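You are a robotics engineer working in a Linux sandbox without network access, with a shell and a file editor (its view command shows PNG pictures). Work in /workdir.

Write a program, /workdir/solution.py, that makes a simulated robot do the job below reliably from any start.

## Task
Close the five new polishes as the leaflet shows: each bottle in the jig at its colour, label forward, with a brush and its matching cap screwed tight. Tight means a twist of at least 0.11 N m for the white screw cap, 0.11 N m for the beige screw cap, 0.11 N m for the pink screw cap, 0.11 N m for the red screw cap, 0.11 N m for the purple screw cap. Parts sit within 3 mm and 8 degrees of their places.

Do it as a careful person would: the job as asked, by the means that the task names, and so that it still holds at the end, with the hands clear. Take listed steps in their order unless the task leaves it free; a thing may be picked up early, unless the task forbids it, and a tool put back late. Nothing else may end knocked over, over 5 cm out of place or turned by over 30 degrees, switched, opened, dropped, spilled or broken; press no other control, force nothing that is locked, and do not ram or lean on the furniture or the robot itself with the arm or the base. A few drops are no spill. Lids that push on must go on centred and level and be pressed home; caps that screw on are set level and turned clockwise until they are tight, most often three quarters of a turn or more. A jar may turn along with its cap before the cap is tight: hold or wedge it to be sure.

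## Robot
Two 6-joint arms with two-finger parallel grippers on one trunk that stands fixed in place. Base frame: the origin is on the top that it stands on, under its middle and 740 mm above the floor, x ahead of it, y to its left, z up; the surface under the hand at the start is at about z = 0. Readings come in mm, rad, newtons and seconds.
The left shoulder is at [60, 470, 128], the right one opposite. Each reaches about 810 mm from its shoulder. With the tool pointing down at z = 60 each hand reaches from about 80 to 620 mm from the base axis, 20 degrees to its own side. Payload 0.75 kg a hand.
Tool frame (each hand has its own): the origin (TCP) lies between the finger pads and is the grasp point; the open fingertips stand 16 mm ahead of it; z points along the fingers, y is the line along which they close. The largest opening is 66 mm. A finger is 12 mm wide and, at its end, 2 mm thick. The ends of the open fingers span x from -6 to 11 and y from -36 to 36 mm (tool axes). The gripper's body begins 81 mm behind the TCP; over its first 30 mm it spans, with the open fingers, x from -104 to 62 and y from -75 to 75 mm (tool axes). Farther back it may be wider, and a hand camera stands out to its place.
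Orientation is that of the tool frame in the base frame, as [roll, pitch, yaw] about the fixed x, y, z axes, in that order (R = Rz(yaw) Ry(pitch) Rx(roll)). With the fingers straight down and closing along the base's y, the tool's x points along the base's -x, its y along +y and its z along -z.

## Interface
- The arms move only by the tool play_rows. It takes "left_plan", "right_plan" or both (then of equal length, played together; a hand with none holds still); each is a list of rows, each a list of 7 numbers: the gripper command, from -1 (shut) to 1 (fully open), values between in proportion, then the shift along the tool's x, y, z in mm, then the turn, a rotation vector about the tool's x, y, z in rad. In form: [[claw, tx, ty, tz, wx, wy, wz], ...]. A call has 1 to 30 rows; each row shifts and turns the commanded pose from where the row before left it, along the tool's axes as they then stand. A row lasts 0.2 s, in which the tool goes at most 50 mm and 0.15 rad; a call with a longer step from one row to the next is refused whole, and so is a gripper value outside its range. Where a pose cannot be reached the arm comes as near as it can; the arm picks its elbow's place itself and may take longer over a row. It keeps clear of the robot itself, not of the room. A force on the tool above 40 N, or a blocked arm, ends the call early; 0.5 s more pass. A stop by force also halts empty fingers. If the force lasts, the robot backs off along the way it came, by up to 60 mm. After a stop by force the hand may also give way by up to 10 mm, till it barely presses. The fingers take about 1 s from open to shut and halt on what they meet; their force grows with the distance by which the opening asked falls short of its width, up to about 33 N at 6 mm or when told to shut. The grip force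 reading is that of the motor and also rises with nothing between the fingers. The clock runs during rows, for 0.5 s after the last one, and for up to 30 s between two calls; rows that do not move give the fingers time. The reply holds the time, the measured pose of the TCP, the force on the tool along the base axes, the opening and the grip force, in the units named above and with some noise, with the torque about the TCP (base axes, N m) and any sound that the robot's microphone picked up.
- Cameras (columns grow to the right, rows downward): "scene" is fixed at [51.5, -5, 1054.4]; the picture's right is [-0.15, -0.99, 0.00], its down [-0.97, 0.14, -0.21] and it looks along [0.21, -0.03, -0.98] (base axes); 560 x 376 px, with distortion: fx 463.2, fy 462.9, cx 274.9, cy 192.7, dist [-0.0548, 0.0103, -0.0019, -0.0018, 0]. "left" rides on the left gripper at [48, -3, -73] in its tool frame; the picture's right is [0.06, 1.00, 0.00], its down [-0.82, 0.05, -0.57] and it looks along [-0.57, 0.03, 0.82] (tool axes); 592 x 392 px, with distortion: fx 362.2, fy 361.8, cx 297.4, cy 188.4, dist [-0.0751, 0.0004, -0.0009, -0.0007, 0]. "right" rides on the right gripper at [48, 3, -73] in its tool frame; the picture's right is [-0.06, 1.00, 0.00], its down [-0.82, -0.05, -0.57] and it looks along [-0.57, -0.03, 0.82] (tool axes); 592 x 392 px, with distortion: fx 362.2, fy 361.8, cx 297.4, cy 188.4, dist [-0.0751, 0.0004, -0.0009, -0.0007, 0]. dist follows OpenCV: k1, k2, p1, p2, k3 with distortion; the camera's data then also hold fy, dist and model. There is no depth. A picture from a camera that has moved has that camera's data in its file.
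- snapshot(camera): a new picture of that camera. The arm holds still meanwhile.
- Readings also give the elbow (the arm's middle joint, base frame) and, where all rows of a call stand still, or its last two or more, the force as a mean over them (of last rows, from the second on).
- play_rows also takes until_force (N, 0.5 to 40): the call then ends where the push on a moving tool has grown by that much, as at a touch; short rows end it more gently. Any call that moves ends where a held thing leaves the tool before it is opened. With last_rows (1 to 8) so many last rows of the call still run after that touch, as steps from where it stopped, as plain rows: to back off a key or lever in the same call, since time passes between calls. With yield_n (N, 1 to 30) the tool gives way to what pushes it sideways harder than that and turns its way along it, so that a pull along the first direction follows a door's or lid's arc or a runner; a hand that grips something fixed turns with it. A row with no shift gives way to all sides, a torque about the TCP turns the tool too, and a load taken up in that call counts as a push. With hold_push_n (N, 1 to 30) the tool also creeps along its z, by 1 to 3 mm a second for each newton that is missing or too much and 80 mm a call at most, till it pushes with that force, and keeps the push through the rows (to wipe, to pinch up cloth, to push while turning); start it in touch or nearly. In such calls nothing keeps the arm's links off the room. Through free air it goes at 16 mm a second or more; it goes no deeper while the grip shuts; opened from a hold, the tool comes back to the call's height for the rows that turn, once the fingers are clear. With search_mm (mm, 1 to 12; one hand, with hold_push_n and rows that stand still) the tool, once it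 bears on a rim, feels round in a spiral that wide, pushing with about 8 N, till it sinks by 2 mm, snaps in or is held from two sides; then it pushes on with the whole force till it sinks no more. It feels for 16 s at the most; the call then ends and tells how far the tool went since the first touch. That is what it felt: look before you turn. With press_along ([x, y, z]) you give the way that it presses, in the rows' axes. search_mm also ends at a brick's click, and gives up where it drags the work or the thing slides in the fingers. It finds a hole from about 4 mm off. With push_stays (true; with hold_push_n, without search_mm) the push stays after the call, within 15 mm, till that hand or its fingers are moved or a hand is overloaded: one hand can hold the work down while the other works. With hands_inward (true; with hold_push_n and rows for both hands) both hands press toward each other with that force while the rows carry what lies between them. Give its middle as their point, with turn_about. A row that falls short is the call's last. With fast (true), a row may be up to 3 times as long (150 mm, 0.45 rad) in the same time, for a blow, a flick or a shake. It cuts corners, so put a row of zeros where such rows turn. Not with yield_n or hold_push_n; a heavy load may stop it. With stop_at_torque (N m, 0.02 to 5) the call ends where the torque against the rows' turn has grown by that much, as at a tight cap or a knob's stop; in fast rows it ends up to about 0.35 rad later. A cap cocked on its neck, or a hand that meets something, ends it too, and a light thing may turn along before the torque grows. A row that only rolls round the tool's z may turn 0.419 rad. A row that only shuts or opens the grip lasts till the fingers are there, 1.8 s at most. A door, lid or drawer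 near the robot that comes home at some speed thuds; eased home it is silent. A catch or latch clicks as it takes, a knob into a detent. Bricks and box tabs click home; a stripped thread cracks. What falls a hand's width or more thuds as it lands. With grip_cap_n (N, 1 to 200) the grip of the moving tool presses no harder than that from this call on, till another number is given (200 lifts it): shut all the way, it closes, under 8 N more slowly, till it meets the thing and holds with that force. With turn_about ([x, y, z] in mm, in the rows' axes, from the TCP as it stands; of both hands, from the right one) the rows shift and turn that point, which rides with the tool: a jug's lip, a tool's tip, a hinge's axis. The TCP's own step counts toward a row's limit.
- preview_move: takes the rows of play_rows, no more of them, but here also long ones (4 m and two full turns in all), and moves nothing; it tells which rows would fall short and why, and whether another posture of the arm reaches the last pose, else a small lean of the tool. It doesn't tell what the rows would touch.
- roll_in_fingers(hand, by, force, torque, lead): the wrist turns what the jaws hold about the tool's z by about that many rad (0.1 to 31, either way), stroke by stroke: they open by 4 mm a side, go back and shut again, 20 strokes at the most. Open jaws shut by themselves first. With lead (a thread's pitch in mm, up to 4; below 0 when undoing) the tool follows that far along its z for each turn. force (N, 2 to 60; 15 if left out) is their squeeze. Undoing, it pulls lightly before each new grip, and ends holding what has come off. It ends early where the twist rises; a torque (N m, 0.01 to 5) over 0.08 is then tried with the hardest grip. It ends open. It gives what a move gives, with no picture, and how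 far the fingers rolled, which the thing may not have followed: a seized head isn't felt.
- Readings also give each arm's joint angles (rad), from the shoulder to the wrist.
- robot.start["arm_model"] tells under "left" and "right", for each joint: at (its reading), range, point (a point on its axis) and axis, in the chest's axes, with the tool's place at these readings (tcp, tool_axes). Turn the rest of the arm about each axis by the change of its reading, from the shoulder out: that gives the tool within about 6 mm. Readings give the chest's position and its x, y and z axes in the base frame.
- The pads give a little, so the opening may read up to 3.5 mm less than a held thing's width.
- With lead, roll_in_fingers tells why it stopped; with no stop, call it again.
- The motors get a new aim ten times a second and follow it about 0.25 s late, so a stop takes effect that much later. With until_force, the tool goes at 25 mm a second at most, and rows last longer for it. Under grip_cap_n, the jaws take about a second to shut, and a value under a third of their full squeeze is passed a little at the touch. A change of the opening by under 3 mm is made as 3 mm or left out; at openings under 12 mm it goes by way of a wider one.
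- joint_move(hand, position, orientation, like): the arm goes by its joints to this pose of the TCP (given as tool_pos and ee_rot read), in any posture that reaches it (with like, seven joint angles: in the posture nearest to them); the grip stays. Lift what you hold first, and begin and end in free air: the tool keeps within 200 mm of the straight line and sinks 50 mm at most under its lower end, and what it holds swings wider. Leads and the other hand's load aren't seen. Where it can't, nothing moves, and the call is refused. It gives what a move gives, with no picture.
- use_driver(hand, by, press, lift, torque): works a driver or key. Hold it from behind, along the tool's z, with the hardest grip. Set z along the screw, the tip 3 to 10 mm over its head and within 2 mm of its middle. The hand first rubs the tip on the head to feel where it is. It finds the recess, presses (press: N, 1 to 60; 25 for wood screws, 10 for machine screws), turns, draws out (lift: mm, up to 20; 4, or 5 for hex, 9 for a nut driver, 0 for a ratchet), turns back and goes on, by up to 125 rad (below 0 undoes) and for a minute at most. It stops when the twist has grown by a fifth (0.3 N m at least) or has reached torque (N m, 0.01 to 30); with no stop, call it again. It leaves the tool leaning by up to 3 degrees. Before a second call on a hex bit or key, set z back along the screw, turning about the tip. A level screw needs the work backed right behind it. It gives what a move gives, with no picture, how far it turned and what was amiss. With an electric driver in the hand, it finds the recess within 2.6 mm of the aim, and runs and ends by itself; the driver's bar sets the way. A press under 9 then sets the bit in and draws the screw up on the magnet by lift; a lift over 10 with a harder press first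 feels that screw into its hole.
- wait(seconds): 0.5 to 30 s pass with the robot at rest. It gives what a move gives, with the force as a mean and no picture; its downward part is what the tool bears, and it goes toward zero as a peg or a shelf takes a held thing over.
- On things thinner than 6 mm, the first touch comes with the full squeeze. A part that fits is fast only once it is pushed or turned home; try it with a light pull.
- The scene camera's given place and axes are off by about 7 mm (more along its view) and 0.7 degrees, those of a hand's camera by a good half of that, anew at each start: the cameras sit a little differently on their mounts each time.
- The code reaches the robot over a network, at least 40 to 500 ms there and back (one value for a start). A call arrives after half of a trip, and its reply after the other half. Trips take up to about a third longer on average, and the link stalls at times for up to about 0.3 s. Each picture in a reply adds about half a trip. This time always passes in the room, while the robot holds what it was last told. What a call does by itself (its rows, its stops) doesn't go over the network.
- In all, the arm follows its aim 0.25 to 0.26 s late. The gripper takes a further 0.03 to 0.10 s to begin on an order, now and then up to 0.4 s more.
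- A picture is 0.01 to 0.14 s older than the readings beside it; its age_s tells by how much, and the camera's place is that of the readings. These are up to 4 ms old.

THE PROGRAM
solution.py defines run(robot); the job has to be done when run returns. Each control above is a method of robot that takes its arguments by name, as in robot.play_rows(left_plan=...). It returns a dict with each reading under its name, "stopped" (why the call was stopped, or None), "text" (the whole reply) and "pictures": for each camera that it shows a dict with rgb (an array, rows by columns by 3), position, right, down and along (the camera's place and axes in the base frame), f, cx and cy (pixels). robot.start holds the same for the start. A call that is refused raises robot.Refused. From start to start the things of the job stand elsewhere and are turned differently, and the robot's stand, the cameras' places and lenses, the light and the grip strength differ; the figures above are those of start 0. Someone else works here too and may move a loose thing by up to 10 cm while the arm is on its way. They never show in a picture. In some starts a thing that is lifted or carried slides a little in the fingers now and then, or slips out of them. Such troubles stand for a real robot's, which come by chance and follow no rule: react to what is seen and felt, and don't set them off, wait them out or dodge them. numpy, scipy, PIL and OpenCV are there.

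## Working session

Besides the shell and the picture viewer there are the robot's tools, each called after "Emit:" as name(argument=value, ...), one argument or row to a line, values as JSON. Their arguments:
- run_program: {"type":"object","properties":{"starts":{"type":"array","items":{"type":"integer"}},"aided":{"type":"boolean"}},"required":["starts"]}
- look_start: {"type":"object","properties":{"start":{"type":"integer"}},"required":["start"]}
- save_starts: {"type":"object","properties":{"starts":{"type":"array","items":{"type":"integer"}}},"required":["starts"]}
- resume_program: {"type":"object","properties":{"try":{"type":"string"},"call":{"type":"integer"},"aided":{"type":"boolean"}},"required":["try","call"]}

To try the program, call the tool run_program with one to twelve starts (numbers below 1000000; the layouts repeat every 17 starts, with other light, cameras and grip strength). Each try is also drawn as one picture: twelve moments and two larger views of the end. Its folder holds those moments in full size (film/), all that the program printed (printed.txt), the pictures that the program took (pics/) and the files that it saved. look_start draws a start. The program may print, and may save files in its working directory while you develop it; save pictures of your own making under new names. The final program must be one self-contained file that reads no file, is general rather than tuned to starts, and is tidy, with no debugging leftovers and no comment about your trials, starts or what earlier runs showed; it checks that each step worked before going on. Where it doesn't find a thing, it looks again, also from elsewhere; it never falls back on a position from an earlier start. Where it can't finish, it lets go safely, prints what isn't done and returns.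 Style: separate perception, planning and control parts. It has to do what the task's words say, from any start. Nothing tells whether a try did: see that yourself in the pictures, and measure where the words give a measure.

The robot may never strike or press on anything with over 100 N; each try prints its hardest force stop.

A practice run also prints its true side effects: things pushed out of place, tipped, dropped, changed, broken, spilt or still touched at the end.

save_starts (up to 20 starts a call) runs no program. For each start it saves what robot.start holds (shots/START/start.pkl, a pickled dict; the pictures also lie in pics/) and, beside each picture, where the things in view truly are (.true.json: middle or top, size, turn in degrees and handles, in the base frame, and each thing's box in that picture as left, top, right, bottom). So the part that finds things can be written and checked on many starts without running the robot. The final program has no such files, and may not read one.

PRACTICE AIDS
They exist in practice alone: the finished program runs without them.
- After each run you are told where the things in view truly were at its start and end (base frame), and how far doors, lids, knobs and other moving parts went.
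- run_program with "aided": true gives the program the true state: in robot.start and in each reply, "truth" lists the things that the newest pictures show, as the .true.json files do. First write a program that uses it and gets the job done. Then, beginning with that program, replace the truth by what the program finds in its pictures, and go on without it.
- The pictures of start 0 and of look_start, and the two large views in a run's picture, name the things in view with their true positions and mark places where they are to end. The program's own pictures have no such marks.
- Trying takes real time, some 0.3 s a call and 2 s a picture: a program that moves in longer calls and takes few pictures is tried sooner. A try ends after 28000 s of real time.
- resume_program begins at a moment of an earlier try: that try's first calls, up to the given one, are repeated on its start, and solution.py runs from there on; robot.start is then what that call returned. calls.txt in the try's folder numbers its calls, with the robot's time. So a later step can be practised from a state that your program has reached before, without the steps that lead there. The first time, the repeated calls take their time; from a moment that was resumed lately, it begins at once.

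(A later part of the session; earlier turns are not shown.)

Emit:
run_program(
  starts=[204,205,206,207,208,209,210,211,212,213,214,215],
  aided=false,
)

```text
start 204: the program ran to its end; ended at 1691 s after 904 calls; force stops 0; side effects: none; picture: runs/030_start204/film.png
truly, at the start (base frame, mm): capping jig middle [300.0, 0.0, 12.0], turned -90.0 degrees; square white bottle middle [274.0, 268.0, 34.0], turned -90.0 degrees; polish brush middle [353.0, -194.0, 38.0], turned -90.0 degrees; square beige bottle middle [346.0, 206.0, 34.0], turned -90.0 degrees; polish brush middle [353.0, -231.0, 38.0], turned -90.0 degrees; square pink bottle middle [299.0, 327.0, 34.0], turned -11.0 degrees; polish brush middle [353.0, -268.0, 38.0], turned -90.0 degrees; square red bottle middle [322.0, 264.0, 34.0], turned -16.0 degrees; polish brush middle [353.0, -305.0, 38.0], turned -90.0 degrees; square purple bottle middle [274.0, 206.0, 34.0], turned -90.0 degrees; polish brush middle [353.0, -342.0, 38.0], turned -90.0 degrees; white screw cap middle [167.0, -364.0, 11.0], turned 11.0 degrees; beige screw cap middle [185.0, -128.0, 11.0], turned 110.0 degrees; pink screw cap middle [354.0, -421.0, 11.0], turned 170.0 degrees; red screw cap middle [166.0, -220.0, 11.0], turned 17.0 degrees; purple screw cap middle [283.0, -281.0, 19.0], turned 10.0 degrees
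truly, at the end (base frame, mm): capping jig middle [300.0, 0.0, 12.0], turned -90.0 degrees; square white bottle middle [306.0, 108.0, 36.0], turned -92.0 degrees; square beige bottle middle [306.0, 54.0, 36.0], turned -92.0 degrees; square pink bottle middle [306.0, 0.0, 36.0], turned -92.0 degrees; square red bottle middle [306.0, -54.0, 36.0], turned -92.0 degrees; polish brush middle [306.0, -54.0, 45.0], turned 166.0 degrees; square purple bottle middle [306.0, -108.0, 36.0], turned -92.0 degrees; polish brush middle [306.0, 0.0, 45.0], turned 172.0 degrees; white screw cap middle [306.0, 108.0, 65.0], turned 78.0 degrees; beige screw cap middle [306.0, 54.0, 65.0], turned -79.0 degrees; pink screw cap middle [306.0, 0.0, 65.0], turned 153.0 degrees; red screw cap middle [306.0, -54.0, 65.0], turned 92.0 degrees; purple screw cap middle [306.0, -108.0, 65.0], turned 130.0 degrees; bottle board middle [310.0, 268.0, 4.0], turned -90.0 degrees; cap board middle [308.0, -269.0, 27.0], turned -90.0 degrees
white polish: closed
beige polish: closed
pink polish: closed
red polish: closed
purple polish: closed

start 205: the program ran to its end; ended at 1646 s after 932 calls; force stops 0; side effects: none; picture: runs/030_start205/film.png
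truly, at the start (base frame, mm): capping jig middle [300.0, 0.0, 12.0], turned -90.0 degrees; square white bottle middle [273.0, 267.0, 34.0], turned -80.0 degrees; polish brush middle [353.0, -194.0, 38.0], turned -90.0 degrees; square beige bottle middle [355.0, 219.0, 34.0], turned -80.0 degrees; polish brush middle [353.0, -231.0, 38.0], turned -90.0 degrees; square pink bottle middle [263.0, 328.0, 34.0], turned -80.0 degrees; polish brush middle [353.0, -268.0, 38.0], turned -90.0 degrees; square red bottle middle [319.0, 296.0, 34.0], turned 64.0 degrees; polish brush middle [353.0, -305.0, 38.0], turned -90.0 degrees; square purple bottle middle [284.0, 206.0, 34.0], turned -80.0 degrees; polish brush middle [353.0, -342.0, 38.0], turned -90.0 degrees; beige screw cap middle [214.0, -179.0, 16.0], turned 169.0 degrees; red screw cap middle [276.0, -178.0, 19.0], turned 51.0 degrees; purple screw cap middle [305.0, -232.0, 19.0], turned -74.0 degrees; cap board middle [310.0, -268.0, 27.0], turned -90.0 degrees; bottle board middle [309.0, 274.0, 4.0], turned -80.0 degrees
truly, at the end (base frame, mm): capping jig middle [299.0, 2.0, 12.0], turned -91.0 degrees; square white bottle middle [306.0, 109.0, 36.0], turned -91.0 degrees; square beige bottle middle [305.0, 56.0, 36.0], turned -93.0 degrees; square pink bottle middle [305.0, 2.0, 36.0], turned -93.0 degrees; polish brush middle [305.0, 1.0, 45.0], turned 155.0 degrees; square red bottle middle [304.0, -52.0, 36.0], turned -93.0 degrees; polish brush middle [304.0, -53.0, 45.0], turned 157.0 degrees; white screw cap middle [306.0, 109.0, 65.0], turned 65.0 degrees; beige screw cap middle [305.0, 56.0, 65.0], turned -95.0 degrees; pink screw cap middle [305.0, 2.0, 65.0], turned 108.0 degrees; red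 screw cap middle [304.0, -52.0, 65.0], turned -91.0 degrees; purple screw cap middle [304.0, -106.0, 65.0], turned -105.0 degrees; bottle board middle [309.0, 274.0, 4.0], turned -80.0 degrees; cap board middle [308.0, -269.0, 27.0], turned -90.0 degrees
white polish: closed
beige polish: closed
pink polish: closed
red polish: closed
purple polish: closed

start 206: the program ran to its end; ended at 1681 s after 918 calls; force stops 0; side effects: none; picture: runs/030_start206/film.png
truly, at the start (base frame, mm): capping jig middle [250.0, 50.0, 12.0], turned -90.0 degrees; square white bottle middle [232.0, 323.0, 34.0], turned -92.0 degrees; polish brush middle [303.0, -144.0, 38.0], turned -90.0 degrees; square beige bottle middle [302.0, 258.0, 34.0], turned -92.0 degrees; polish brush middle [303.0, -181.0, 38.0], turned -90.0 degrees; square pink bottle middle [238.0, 367.0, 34.0], turned 98.0 degrees; polish brush middle [303.0, -218.0, 38.0], turned -90.0 degrees; square red bottle middle [304.0, 320.0, 34.0], turned -92.0 degrees; polish brush middle [303.0, -255.0, 38.0], turned -90.0 degrees; square purple bottle middle [230.0, 261.0, 34.0], turned -92.0 degrees; polish brush middle [303.0, -292.0, 38.0], turned -90.0 degrees; white screw cap middle [195.0, -240.0, 19.0], turned -80.0 degrees; beige screw cap middle [124.0, -100.0, 11.0], turned 166.0 degrees; pink screw cap middle [194.0, -386.0, 11.0], turned -122.0 degrees; red screw cap middle [180.0, -173.0, 19.0], turned -135.0 degrees; purple screw cap middle [272.0, -224.0, 19.0], turned -86.0 degrees
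truly, at the end (base frame, mm): capping jig middle [250.0, 50.0, 12.0], turned -90.0 degrees; square white bottle middle [256.0, 158.0, 36.0], turned -92.0 degrees; square beige bottle middle [256.0, 104.0, 36.0], turned -92.0 degrees; square pink bottle middle [256.0, 50.0, 36.0], turned -92.0 degrees; square red bottle middle [256.0, -4.0, 36.0], turned -92.0 degrees; square purple bottle middle [256.0, -57.0, 36.0], turned -90.0 degrees; white screw cap middle [256.0, 158.0, 65.0], turned -155.0 degrees; beige screw cap middle [256.0, 104.0, 65.0], turned 172.0 degrees; pink screw cap middle [256.0, 50.0, 65.0], turned 177.0 degrees; red screw cap middle [256.0, -4.0, 65.0], turned -171.0 degrees; purple screw cap middle [256.0, -57.0, 65.0], turned 135.0 degrees; bottle board middle [268.0, 322.0, 4.0], turned -92.0 degrees; cap board middle [259.0, -219.0, 27.0], turned -90.0 degrees; swatch display leaflet middle [359.0, -840.0, 153.0], turned -90.0 degrees
setback: something was moved near the red cap
white polish: closed
beige polish: closed
pink polish: closed
red polish: closed
purple polish: closed

start 207: the program ran to its end; ended at 1678 s after 886 calls; force stops 0; side effects: none; picture: runs/030_start207/film.png
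truly, at the start (base frame, mm): capping jig middle [250.0, 50.0, 12.0], turned -90.0 degrees; square white bottle middle [227.0, 316.0, 34.0], turned -91.0 degrees; polish brush middle [303.0, -144.0, 38.0], turned -90.0 degrees; square beige bottle middle [293.0, 265.0, 34.0], turned -101.0 degrees; polish brush middle [303.0, -181.0, 38.0], turned -90.0 degrees; square pink bottle middle [228.0, 378.0, 34.0], turned -91.0 degrees; polish brush middle [303.0, -218.0, 38.0], turned -90.0 degrees; square red bottle middle [299.0, 315.0, 34.0], turned -91.0 degrees; polish brush middle [303.0, -255.0, 38.0], turned -90.0 degrees; square purple bottle middle [226.0, 254.0, 34.0], turned -91.0 degrees; polish brush middle [303.0, -292.0, 38.0], turned -90.0 degrees; white screw cap middle [191.0, -243.0, 19.0], turned 75.0 degrees; beige screw cap middle [233.0, -127.0, 19.0], turned 147.0 degrees; pink screw cap middle [202.0, -389.0, 11.0], turned -124.0 degrees; red screw cap middle [86.0, -78.0, 11.0], turned -39.0 degrees; purple screw cap middle [220.0, -200.0, 19.0], turned -121.0 degrees
truly, at the end (base frame, mm): capping jig middle [250.0, 50.0, 12.0], turned -90.0 degrees; square white bottle middle [256.0, 158.0, 36.0], turned -92.0 degrees; polish brush middle [256.0, -58.0, 45.0], turned -2.0 degrees; square beige bottle middle [256.0, 104.0, 36.0], turned -92.0 degrees; square pink bottle middle [256.0, 50.0, 36.0], turned -93.0 degrees; square red bottle middle [256.0, -4.0, 36.0], turned -93.0 degrees; square purple bottle middle [256.0, -58.0, 36.0], turned -92.0 degrees; white screw cap middle [256.0, 158.0, 65.0], turned -97.0 degrees; beige screw cap middle [256.0, 104.0, 65.0], turned 130.0 degrees; pink screw cap middle [256.0, 50.0, 65.0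], turned 170.0 degrees; red screw cap middle [256.0, -4.0, 65.0], turned 154.0 degrees; purple screw cap middle [256.0, -58.0, 65.0], turned 147.0 degrees; bottle board middle [263.0, 316.0, 4.0], turned -91.0 degrees; cap board middle [259.0, -219.0, 27.0], turned -90.0 degrees; polish batch leaflet middle [488.0, 101.0, 133.0], turned -95.0 degrees; swatch display leaflet middle [359.0, -840.0, 153.0], turned -90.0 degrees
white polish: closed
beige polish: closed
pink polish: closed
red polish: closed
purple polish: closed

start 208: the program ran to its end; ended at 1650 s after 950 calls; force stops 0; side effects: none; picture: runs/030_start208/film.png
truly, at the start (base frame, mm): capping jig middle [217.0, 18.0, 12.0], turned 9.0 degrees; square white bottle middle [227.0, 304.0, 34.0], turned 82.0 degrees; polish brush middle [303.0, -144.0, 38.0], turned -90.0 degrees; square beige bottle middle [306.0, 281.0, 34.0], turned -60.0 degrees; polish brush middle [303.0, -181.0, 38.0], turned -90.0 degrees; square pink bottle middle [268.0, 367.0, 34.0], turned -83.0 degrees; polish brush middle [303.0, -218.0, 38.0], turned -90.0 degrees; square red bottle middle [289.0, 326.0, 34.0], turned -86.0 degrees; polish brush middle [303.0, -255.0, 38.0], turned -90.0 degrees; square purple bottle middle [222.0, 258.0, 34.0], turned -86.0 degrees; polish brush middle [303.0, -292.0, 38.0], turned -90.0 degrees; white screw cap middle [37.0, -104.0, 11.0], turned 177.0 degrees; beige screw cap middle [216.0, -133.0, 19.0], turned -53.0 degrees; pink screw cap middle [180.0, -305.0, 19.0], turned 49.0 degrees; red screw cap middle [73.0, -130.0, 11.0], turned 176.0 degrees; purple screw cap middle [240.0, -218.0, 24.0], turned -90.0 degrees
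truly, at the end (base frame, mm): capping jig middle [217.0, 18.0, 12.0], turned 9.0 degrees; square white bottle middle [110.0, 7.0, 36.0], turned 7.0 degrees; square beige bottle middle [163.0, 15.0, 36.0], turned 7.0 degrees; square pink bottle middle [216.0, 24.0, 36.0], turned 7.0 degrees; polish brush middle [216.0, 24.0, 45.0], turned -97.0 degrees; square red bottle middle [269.0, 33.0, 36.0], turned 7.0 degrees; square purple bottle middle [323.0, 41.0, 36.0], turned 7.0 degrees; white screw cap middle [110.0, 7.0, 65.0], turned -58.0 degrees; beige screw cap middle [163.0, 15.0, 65.0], turned -162.0 degrees; pink screw cap middle [216.0, 24.0, 65.0], turned -161.0 degrees; red screw cap middle [269.0, 33.0, 65.0], turned 113.0 degrees; purple screw cap middle [323.0, 41.0, 65.0], turned 96.0 degrees; bottle board middle [253.0, 323.0, 4.0], turned -86.0 degrees; cap board middle [258.0, -221.0, 27.0], turned -90.0 degrees
setback: the left arm was stopped: stopped in row 5 (left hand): the held thing left the tool; the commanded pose is now the measured one
setback: the red bottle did not get to its place
setback: something was moved near the purple cap
white polish: closed
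beige polish: closed
pink polish: closed
red polish: closed
purple polish: closed

start 209: the program ran to its end; ended at 1599 s after 868 calls; force stops 0; side effects: none; picture: runs/030_start209/film.png
truly, at the start (base frame, mm): capping jig middle [300.0, 100.0, 12.0], turned -90.0 degrees; square white bottle middle [272.0, 367.0, 34.0], turned -127.0 degrees; polish brush middle [353.0, -94.0, 38.0], turned -90.0 degrees; square beige bottle middle [357.0, 323.0, 34.0], turned 8.0 degrees; polish brush middle [353.0, -131.0, 38.0], turned -90.0 degrees; square pink bottle middle [305.0, 431.0, 34.0], turned 148.0 degrees; polish brush middle [353.0, -168.0, 38.0], turned -90.0 degrees; square red bottle middle [357.0, 372.0, 34.0], turned -93.0 degrees; polish brush middle [353.0, -205.0, 38.0], turned -90.0 degrees; square purple bottle middle [282.0, 314.0, 34.0], turned -93.0 degrees; polish brush middle [353.0, -242.0, 38.0], turned -90.0 degrees; white screw cap middle [178.0, -321.0, 11.0], turned 63.0 degrees; beige screw cap middle [277.0, -99.0, 19.0], turned -46.0 degrees; pink screw cap middle [266.0, -250.0, 19.0], turned -149.0 degrees; red screw cap middle [87.0, -27.0, 11.0], turned -109.0 degrees; purple screw cap middle [266.0, -172.0, 19.0], turned 49.0 degrees
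truly, at the end (base frame, mm): capping jig middle [300.0, 100.0, 12.0], turned -90.0 degrees; square white bottle middle [306.0, 208.0, 36.0], turned -92.0 degrees; square beige bottle middle [306.0, 154.0, 36.0], turned -92.0 degrees; square pink bottle middle [306.0, 100.0, 36.0], turned -92.0 degrees; polish brush middle [306.0, -8.0, 45.0], turned 111.0 degrees; square red bottle middle [306.0, 46.0, 36.0], turned -92.0 degrees; square purple bottle middle [306.0, -8.0, 36.0], turned -92.0 degrees; white screw cap middle [306.0, 208.0, 65.0], turned -123.0 degrees; beige screw cap middle [306.0, 154.0, 65.0], turned -168.0 degrees; pink screw cap middle [306.0, 100.0, 65.0], turned 166.0 degrees; red screw cap middle [306.0, 46.0, 65.0], turned -171.0 degrees; purple screw cap middle [306.0, -8.0, 65.0], turned 144.0 degrees; bottle board middle [321.0, 374.0, 4.0], turned -93.0 degrees; cap board middle [309.0, -169.0, 27.0], turned -90.0 degrees; swatch display leaflet middle [409.0, -790.0, 153.0], turned -90.0 degrees
white polish: closed
beige polish: closed
pink polish: closed
red polish: closed
purple polish: closed

start 210: the program ran to its end; ended at 1611 s after 920 calls; force stops 0; side effects: none; picture: runs/030_start210/film.png
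truly, at the start (base frame, mm): capping jig middle [300.0, 100.0, 12.0], turned -90.0 degrees; square white bottle middle [262.0, 368.0, 34.0], turned -89.0 degrees; polish brush middle [353.0, -94.0, 38.0], turned -90.0 degrees; square beige bottle middle [316.0, 324.0, 34.0], turned 88.0 degrees; polish brush middle [353.0, -131.0, 38.0], turned -90.0 degrees; square pink bottle middle [278.0, 415.0, 34.0], turned -10.0 degrees; polish brush middle [353.0, -168.0, 38.0], turned -90.0 degrees; square red bottle middle [334.0, 368.0, 34.0], turned -89.0 degrees; polish brush middle [353.0, -205.0, 38.0], turned -90.0 degrees; square purple bottle middle [263.0, 306.0, 34.0], turned -89.0 degrees; polish brush middle [353.0, -242.0, 38.0], turned -90.0 degrees; white screw cap middle [278.0, -319.0, 11.0], turned -40.0 degrees; beige screw cap middle [102.0, 1.0, 11.0], turned 133.0 degrees; pink screw cap middle [129.0, -242.0, 11.0], turned 114.0 degrees; red screw cap middle [236.0, -127.0, 19.0], turned 134.0 degrees; purple screw cap middle [265.0, -193.0, 19.0], turned 20.0 degrees
truly, at the end (base frame, mm): capping jig middle [300.0, 100.0, 12.0], turned -90.0 degrees; square white bottle middle [306.0, 208.0, 36.0], turned -92.0 degrees; square beige bottle middle [306.0, 154.0, 36.0], turned -92.0 degrees; square pink bottle middle [306.0, 100.0, 36.0], turned -92.0 degrees; square red bottle middle [306.0, 46.0, 36.0], turned -92.0 degrees; polish brush middle [306.0, -8.0, 45.0], turned 137.0 degrees; square purple bottle middle [306.0, -8.0, 36.0], turned -92.0 degrees; white screw cap middle [306.0, 208.0, 65.0], turned 58.0 degrees; beige screw cap middle [306.0, 154.0, 65.0], turned 56.0 degrees; pink screw cap middle [306.0, 100.0, 65.0], turned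 -67.0 degrees; red screw cap middle [306.0, 46.0, 65.0], turned -95.0 degrees; purple screw cap middle [306.0, -8.0, 65.0], turned 131.0 degrees; bottle board middle [298.0, 368.0, 4.0], turned -89.0 degrees; cap board middle [309.0, -169.0, 27.0], turned -90.0 degrees; swatch display leaflet middle [409.0, -790.0, 153.0], turned -90.0 degrees
white polish: closed
beige polish: closed
pink polish: closed
red polish: closed
purple polish: closed

start 211: the program ran to its end; ended at 1606 s after 944 calls; force stops 0; side effects: none; picture: runs/030_start211/film.png
truly, at the start (base frame, mm): capping jig middle [250.0, 100.0, 12.0], turned -90.0 degrees; square white bottle middle [224.0, 368.0, 34.0], turned -90.0 degrees; polish brush middle [303.0, -94.0, 38.0], turned -90.0 degrees; square beige bottle middle [296.0, 306.0, 34.0], turned -90.0 degrees; polish brush middle [303.0, -131.0, 38.0], turned -90.0 degrees; square pink bottle middle [248.0, 425.0, 34.0], turned 169.0 degrees; polish brush middle [303.0, -168.0, 38.0], turned -90.0 degrees; square red bottle middle [296.0, 368.0, 34.0], turned -90.0 degrees; polish brush middle [303.0, -205.0, 38.0], turned -90.0 degrees; square purple bottle middle [241.0, 317.0, 34.0], turned 115.0 degrees; polish brush middle [303.0, -242.0, 38.0], turned -90.0 degrees; white screw cap middle [150.0, -199.0, 11.0], turned 173.0 degrees; beige screw cap middle [150.0, -49.0, 11.0], turned -162.0 degrees; pink screw cap middle [92.0, -268.0, 11.0], turned -154.0 degrees; red screw cap middle [49.0, -63.0, 11.0], turned -130.0 degrees; purple screw cap middle [259.0, -114.0, 19.0], turned 169.0 degrees
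truly, at the end (base frame, mm): capping jig middle [250.0, 100.0, 12.0], turned -90.0 degrees; square white bottle middle [256.0, 208.0, 36.0], turned -92.0 degrees; square beige bottle middle [256.0, 154.0, 36.0], turned -92.0 degrees; square pink bottle middle [256.0, 100.0, 36.0], turned -92.0 degrees; square red bottle middle [256.0, 46.0, 36.0], turned -90.0 degrees; square purple bottle middle [256.0, -8.0, 36.0], turned -92.0 degrees; white screw cap middle [256.0, 208.0, 65.0], turned -17.0 degrees; beige screw cap middle [256.0, 154.0, 65.0], turned 165.0 degrees; pink screw cap middle [256.0, 100.0, 65.0], turned 124.0 degrees; red screw cap middle [256.0, 46.0, 65.0], turned 177.0 degrees; purple screw cap middle [256.0, -8.0, 65.0], turned 143.0 degrees; bottle board middle [260.0, 368.0, 4.0], turned -90.0 degrees; cap board middle [258.0, -168.0, 27.0], turned -90.0 degrees; swatch display leaflet middle [359.0, -790.0, 153.0], turned -90.0 degrees
setback: something was moved near the white cap
white polish: closed
beige polish: closed
pink polish: closed
red polish: closed
purple polish: closed

start 212: the program ran to its end; ended at 1692 s after 927 calls; force stops 0; side effects: none; picture: runs/030_start212/film.png
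truly, at the start (base frame, mm): capping jig middle [250.0, 50.0, 12.0], turned -90.0 degrees; square white bottle middle [224.0, 318.0, 34.0], turned -90.0 degrees; polish brush middle [303.0, -144.0, 38.0], turned -90.0 degrees; square beige bottle middle [307.0, 253.0, 34.0], turned -38.0 degrees; polish brush middle [303.0, -181.0, 38.0], turned -90.0 degrees; square pink bottle middle [224.0, 380.0, 34.0], turned -90.0 degrees; polish brush middle [303.0, -218.0, 38.0], turned -90.0 degrees; square red bottle middle [298.0, 343.0, 34.0], turned 71.0 degrees; polish brush middle [303.0, -255.0, 38.0], turned -90.0 degrees; square purple bottle middle [224.0, 256.0, 34.0], turned -90.0 degrees; polish brush middle [303.0, -292.0, 38.0], turned -90.0 degrees; white screw cap middle [208.0, -258.0, 24.0], turned -90.0 degrees; beige screw cap middle [52.0, -88.0, 11.0], turned -92.0 degrees; pink screw cap middle [227.0, -374.0, 11.0], turned 132.0 degrees; red screw cap middle [126.0, -172.0, 11.0], turned -151.0 degrees; purple screw cap middle [266.0, -205.0, 19.0], turned 115.0 degrees
truly, at the end (base frame, mm): capping jig middle [250.0, 50.0, 12.0], turned -90.0 degrees; square white bottle middle [256.0, 158.0, 36.0], turned -92.0 degrees; square beige bottle middle [256.0, 104.0, 36.0], turned -92.0 degrees; polish brush middle [256.0, -4.0, 45.0], turned 21.0 degrees; square pink bottle middle [256.0, 50.0, 36.0], turned -91.0 degrees; square red bottle middle [256.0, -4.0, 36.0], turned -92.0 degrees; polish brush middle [256.0, 51.0, 45.0], turned -179.0 degrees; square purple bottle middle [256.0, -58.0, 36.0], turned -92.0 degrees; white screw cap middle [256.0, 158.0, 65.0], turned -138.0 degrees; beige screw cap middle [256.0, 104.0, 65.0],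 turned -90.0 degrees; pink screw cap middle [256.0, 50.0, 65.0], turned 173.0 degrees; red screw cap middle [256.0, -4.0, 65.0], turned -97.0 degrees; purple screw cap middle [256.0, -58.0, 65.0], turned 153.0 degrees; bottle board middle [260.0, 318.0, 4.0], turned -90.0 degrees; cap board middle [258.0, -220.0, 27.0], turned -90.0 degrees
setback: something was moved near the purple bottle
setback: something was moved near the white cap
white polish: closed
beige polish: closed
pink polish: closed
red polish: closed
purple polish: closed

start 213: the program ran to its end; ended at 1769 s after 974 calls; force stops 0; side effects: none; picture: runs/030_start213/film.png
truly, at the start (base frame, mm): capping jig middle [324.0, -8.0, 12.0], turned 116.0 degrees; square white bottle middle [274.0, 268.0, 34.0], turned -90.0 degrees; polish brush middle [353.0, -194.0, 38.0], turned -90.0 degrees; square beige bottle middle [346.0, 206.0, 34.0], turned -90.0 degrees; polish brush middle [353.0, -231.0, 38.0], turned -90.0 degrees; square pink bottle middle [274.0, 330.0, 34.0], turned -90.0 degrees; polish brush middle [353.0, -268.0, 38.0], turned -90.0 degrees; square red bottle middle [343.0, 286.0, 34.0], turned -141.0 degrees; polish brush middle [353.0, -305.0, 38.0], turned -90.0 degrees; square purple bottle middle [274.0, 206.0, 34.0], turned -90.0 degrees; polish brush middle [353.0, -342.0, 38.0], turned -90.0 degrees; white screw cap middle [180.0, -401.0, 11.0], turned -141.0 degrees; beige screw cap middle [130.0, -178.0, 11.0], turned -83.0 degrees; pink screw cap middle [314.0, -422.0, 11.0], turned 93.0 degrees; red screw cap middle [211.0, -246.0, 15.0], turned 148.0 degrees; purple screw cap middle [267.0, -287.0, 19.0], turned 15.0 degrees
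truly, at the end (base frame, mm): capping jig middle [325.0, -8.0, 12.0], turned 116.0 degrees; square white bottle middle [366.0, -108.0, 36.0], turned 113.0 degrees; square beige bottle middle [342.0, -60.0, 36.0], turned 113.0 degrees; square pink bottle middle [319.0, -11.0, 36.0], turned 113.0 degrees; square red bottle middle [296.0, 38.0, 36.0], turned 113.0 degrees; square purple bottle middle [273.0, 87.0, 36.0], turned 113.0 degrees; white screw cap middle [366.0, -108.0, 65.0], turned -13.0 degrees; beige screw cap middle [342.0, -60.0, 65.0], turned -104.0 degrees; pink screw cap middle [319.0, -11.0, 65.0], turned 140.0 degrees; red screw cap middle [296.0, 38.0, 65.0], turned -175.0 degrees; purple screw cap middle [273.0, 87.0, 65.0], turned -23.0 degrees; cap board middle [310.0, -268.0, 27.0], turned -90.0 degrees; bottle board middle [310.0, 268.0, 4.0], turned -90.0 degrees
white polish: closed
beige polish: closed
pink polish: closed
red polish: closed
purple polish: closed

start 214: the program ran to its end; ended at 2005 s after 978 calls; force stops 0; side effects: none; picture: runs/030_start214/film.png
truly, at the start (base frame, mm): capping jig middle [250.0, 50.0, 12.0], turned -90.0 degrees; square white bottle middle [240.0, 303.0, 34.0], turned -145.0 degrees; polish brush middle [305.0, -152.0, 38.0], turned -88.0 degrees; square beige bottle middle [289.0, 258.0, 34.0], turned -89.0 degrees; polish brush middle [307.0, -189.0, 38.0], turned -88.0 degrees; square pink bottle middle [215.0, 380.0, 34.0], turned -89.0 degrees; polish brush middle [308.0, -226.0, 38.0], turned -88.0 degrees; square red bottle middle [266.0, 361.0, 34.0], turned -72.0 degrees; polish brush middle [309.0, -263.0, 38.0], turned -88.0 degrees; square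 purple bottle middle [217.0, 256.0, 34.0], turned -89.0 degrees; polish brush middle [310.0, -300.0, 38.0], turned -88.0 degrees; white screw cap middle [213.0, -326.0, 19.0], turned -152.0 degrees; beige screw cap middle [242.0, -152.0, 24.0], turned -88.0 degrees; pink screw cap middle [157.0, -246.0, 11.0], turned 142.0 degrees; red screw cap middle [136.0, -77.0, 11.0], turned 99.0 degrees; purple screw cap middle [266.0, -214.0, 19.0], turned 9.0 degrees
truly, at the end (base frame, mm): capping jig middle [250.0, 50.0, 12.0], turned -90.0 degrees; square white bottle middle [256.0, 158.0, 36.0], turned -92.0 degrees; square beige bottle middle [256.0, 104.0, 36.0], turned -92.0 degrees; square pink bottle middle [256.0, 50.0, 36.0], turned -92.0 degrees; square red bottle middle [256.0, -4.0, 36.0], turned -92.0 degrees; square purple bottle middle [256.0, -59.0, 36.0], turned -90.0 degrees; white screw cap middle [256.0, 158.0, 65.0], turned -110.0 degrees; beige screw cap middle [256.0, 104.0, 65.0], turned 116.0 degrees; pink screw cap middle [256.0, 50.0, 65.0], turned -137.0 degrees; red screw cap middle [256.0, -4.0, 65.0], turned -49.0 degrees; purple screw cap middle [256.0, -59.0, 65.0], turned 85.0 degrees; bottle board middle [252.0, 319.0, 4.0], turned -89.0 degrees; cap board middle [263.0, -229.0, 27.0], turned -89.0 degrees; swatch display leaflet middle [359.0, -840.0, 153.0], turned -90.0 degrees
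setback: something was moved near the white cap
white polish: closed
beige polish: closed
pink polish: closed
red polish: closed
purple polish: closed

start 215: the program ran to its end; ended at 1685 s after 883 calls; force stops 0; side effects: none; picture: runs/030_start215/film.png
truly, at the start (base frame, mm): capping jig middle [300.0, -50.0, 12.0], turned -90.0 degrees; square white bottle middle [274.0, 218.0, 34.0], turned -90.0 degrees; polish brush middle [353.0, -238.0, 38.0], turned -89.0 degrees; square beige bottle middle [323.0, 156.0, 34.0], turned -120.0 degrees; polish brush middle [353.0, -275.0, 38.0], turned -89.0 degrees; square pink bottle middle [274.0, 280.0, 34.0], turned -90.0 degrees; polish brush middle [354.0, -312.0, 38.0], turned -89.0 degrees; square red bottle middle [326.0, 235.0, 34.0], turned 139.0 degrees; polish brush middle [354.0, -349.0, 38.0], turned -89.0 degrees; square purple bottle middle [274.0, 156.0, 34.0], turned -90.0 degrees; polish brush middle [355.0, -386.0, 38.0], turned -89.0 degrees; white screw cap middle [285.0, -385.0, 19.0], turned 152.0 degrees; beige screw cap middle [161.0, -175.0, 11.0], turned 133.0 degrees; pink screw cap middle [163.0, -388.0, 11.0], turned 1.0 degrees; red screw cap middle [264.0, -247.0, 19.0], turned -20.0 degrees; purple screw cap middle [306.0, -301.0, 19.0], turned -27.0 degrees
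truly, at the end (base frame, mm): capping jig middle [300.0, -50.0, 12.0], turned -90.0 degrees; square white bottle middle [306.0, 58.0, 36.0], turned -92.0 degrees; square beige bottle middle [307.0, 4.0, 36.0], turned -90.0 degrees; square pink bottle middle [306.0, -50.0, 36.0], turned -92.0 degrees; square red bottle middle [306.0, -104.0, 36.0], turned -92.0 degrees; polish brush middle [306.0, -50.0, 45.0], turned 147.0 degrees; square purple bottle middle [306.0, -158.0, 36.0], turned -92.0 degrees; polish brush middle [307.0, 4.0, 45.0], turned 133.0 degrees; white screw cap middle [306.0, 58.0, 65.0], turned 142.0 degrees; beige screw cap middle [307.0, 4.0, 65.0], turned 118.0 degrees; pink screw cap middle [306.0, -50.0, 65.0], turned 60.0 degrees; red screw cap middle [306.0, -104.0, 65.0], turned 98.0 degrees; purple screw cap middle [306.0, -158.0, 65.0], turned 116.0 degrees; cap board middle [309.0, -314.0, 27.0], turned -89.0 degrees; bottle board middle [310.0, 218.0, 4.0], turned -90.0 degrees
white polish: closed
beige polish: closed
pink polish: closed
red polish: closed
purple polish: closed
```

View /workdir/runs/030_start208/film.png

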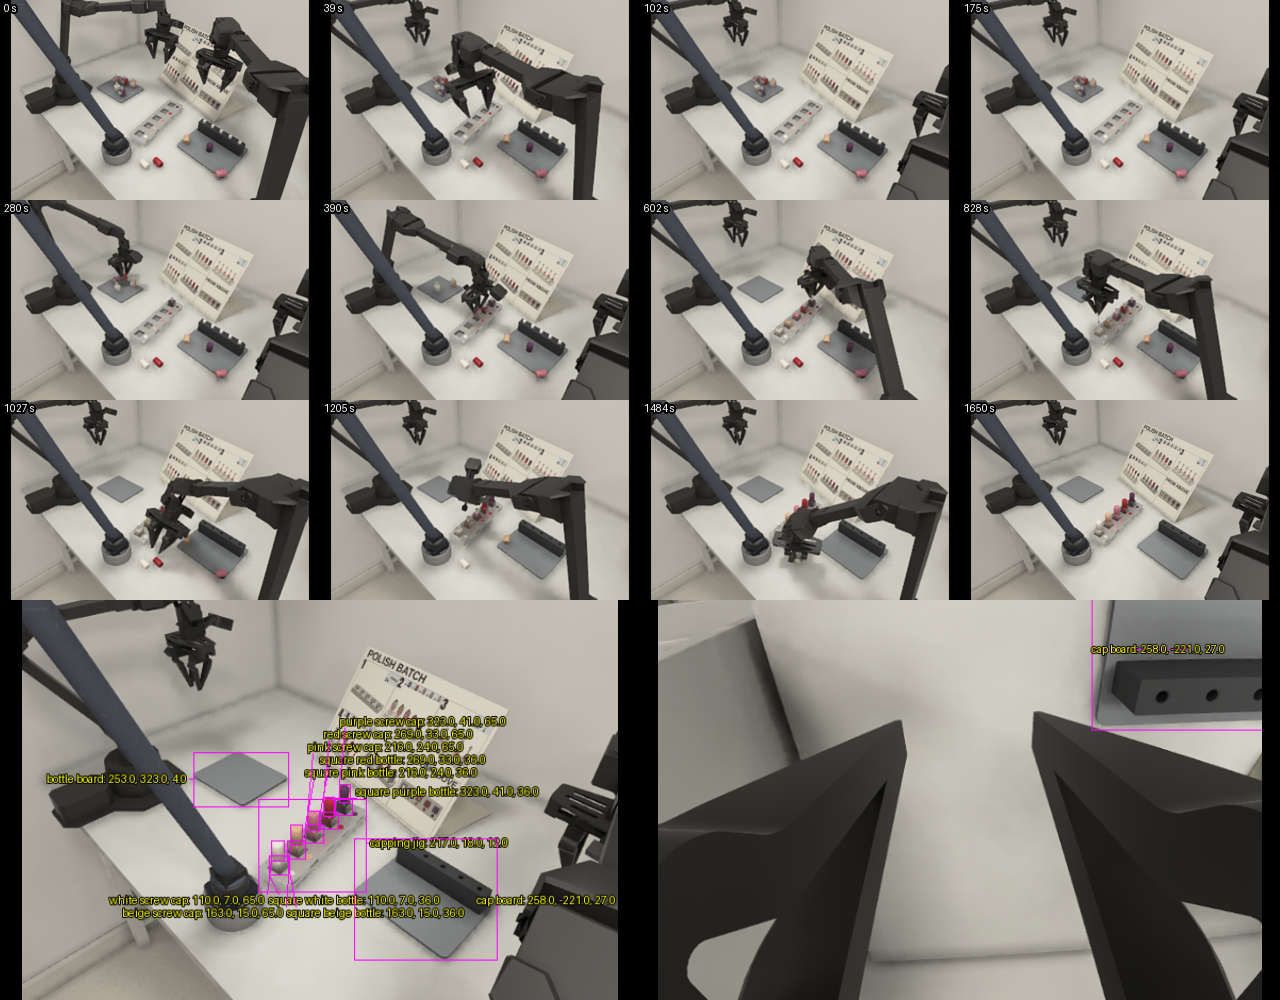

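```bash
cd /workdir/runs; for d in 030_*; do echo "== $d: $(tail -1 $d/out.txt)"; done; grep -n -i -B6 -A14 "left the tool" 030_start208/out.txt | cut -c1-190 | head -70; ls 030_start208; cat 030_start208/printed.txt | cut -c1-300
```

```text
== 030_start204: [904] cpu 150.354979063 MB 367
== 030_start205: [932] cpu 162.237490382 MB 378
== 030_start206: [918] cpu 167.285532614 MB 377
== 030_start207: [886] cpu 147.317722641 MB 375
== 030_start208: [950] cpu 187.93971036 MB 387
== 030_start209: [868] cpu 150.881698127 MB 385
== 030_start210: [920] cpu 170.04481181199998 MB 390
== 030_start211: [944] cpu 166.75671163 MB 382
== 030_start212: [927] cpu 180.51843591000002 MB 382
== 030_start213: [974] cpu 183.34129931400003 MB 376
== 030_start214: [978] cpu 157.944547806 MB 378
== 030_start215: [883] cpu 168.410821917 MB 373
104-[130]    centre 1.5/0.0 1.4/-0.3
105-[135]    descend 0.0 1.0/18.8(+0.8,3N) 0.2/13.9(-0.2,3N) 0.4/9.3(+0.1,3N) 0.3/4.7(+0.0,3N) 0.4/-1.5(-1.5,2N) [-0.  -0.2 -0.5]
106-[136]   gripped red bottle 27.6 [ 0.33  0.14 -1.58  0.02  0.19  0.45]
107-[136]   LOST red bottle [292.51 323.32  33.79]
108-[138]      alt 0.53 0.53 [-0.17  0.44 -0.17]
109-[138]   HOLD red bottle [-0.17  0.3   0.44 -0.04 -0.17  0.01]  [-1.0, -0.0, 0.0007, 3.0708, 0.0, 1.0, 0.0, 0.0, -0.0007, -0.0, -1.0, 34.9242]
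110:[139]    !! stopped in row 5 (left hand): the held thing left the tool; the commanded p []
111:[139] SETBACK in carry the left arm was stopped: stopped in row 5 (left hand): the held thing left the tool; the commanded pose is now the measured one
112-[142] SETBACK the red bottle did not get to its place
113-[147]   follow beige bottle 5 False 0.0 [-0.    0.05 -0.09] [ 0.16  0.03  0.07 -0.04 -0.07  0.1 ] 0.87
114-[147]   search red bottle [275.79 290.31 256.62] [(array([300., 339.,  27.]), 0.76)]
115-[152]   CONFIRM red bottle [299.61 337.6   34.63] 1.0 False 0.66
116-[152]   evidence red bottle [-1.6 -1.6 -1.6  1.6] True
117-[152] MOVE red bottle 3 left  -0.0 0.0 0.0 True 3.0 [299.61 337.6   34.63]
118-[155]   follow white bottle 2 False 0.0 [-0.03 -0.1   0.21] [ 0.39 -0.15  0.55  0.03  0.05  0.81] 0.77
119-[155]   evidence white bottle [ 1.6   0.   -1.98 -1.6 ] True
120-[155]   follow red bottle 2 False 0.0 [ 0.12  0.04 -0.02] [ 0.11 -0.02 -0.04  0.1   0.01 -0.78] 0.83
121-[157]    descend 24 0.8/33.6(-0.8,3N) 0.6/23.5(-0.5,2N) [0.1 0.  0.5]
122-[158]   follow white bottle 3 False 0.0 [ 0.02 -0.15 -0.04] [ 0.09 -0.24  0.08  0.02  0.05  0.75] 0.79
123-[158]   follow red bottle 3 False 0.0 [ 0.02 -0.15 -0.05] [ 0.08 -0.25  0.15  0.12  0.02 -0.42] 0.79
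124-[163]    descend 0.0 0.3/18.3(+0.6,2N) 0.6/14.5(+0.9,3N) 0.4/9.3(-0.4,3N) 0.3/4.8(+0.2,3N) 0.0/-1.1(-1.1,2N) [ 0.2 -0.2 -0. ]
125-[164]   gripped red bottle 27.3 [-0.43  0.25 -1.42 -0.17  0.18  0.01]
calls.txt
film
film.png
log.pkl
out.txt
pics
printed.txt
solution.py
setback: the left arm was stopped: stopped in row 5 (left hand): the held thing left the tool; the commanded pose is now the measured one
setback: the red bottle did not get to its place
setback: something was moved near the purple cap
white polish: closed
beige polish: closed
pink polish: closed
red polish: closed
purple polish: closed
```

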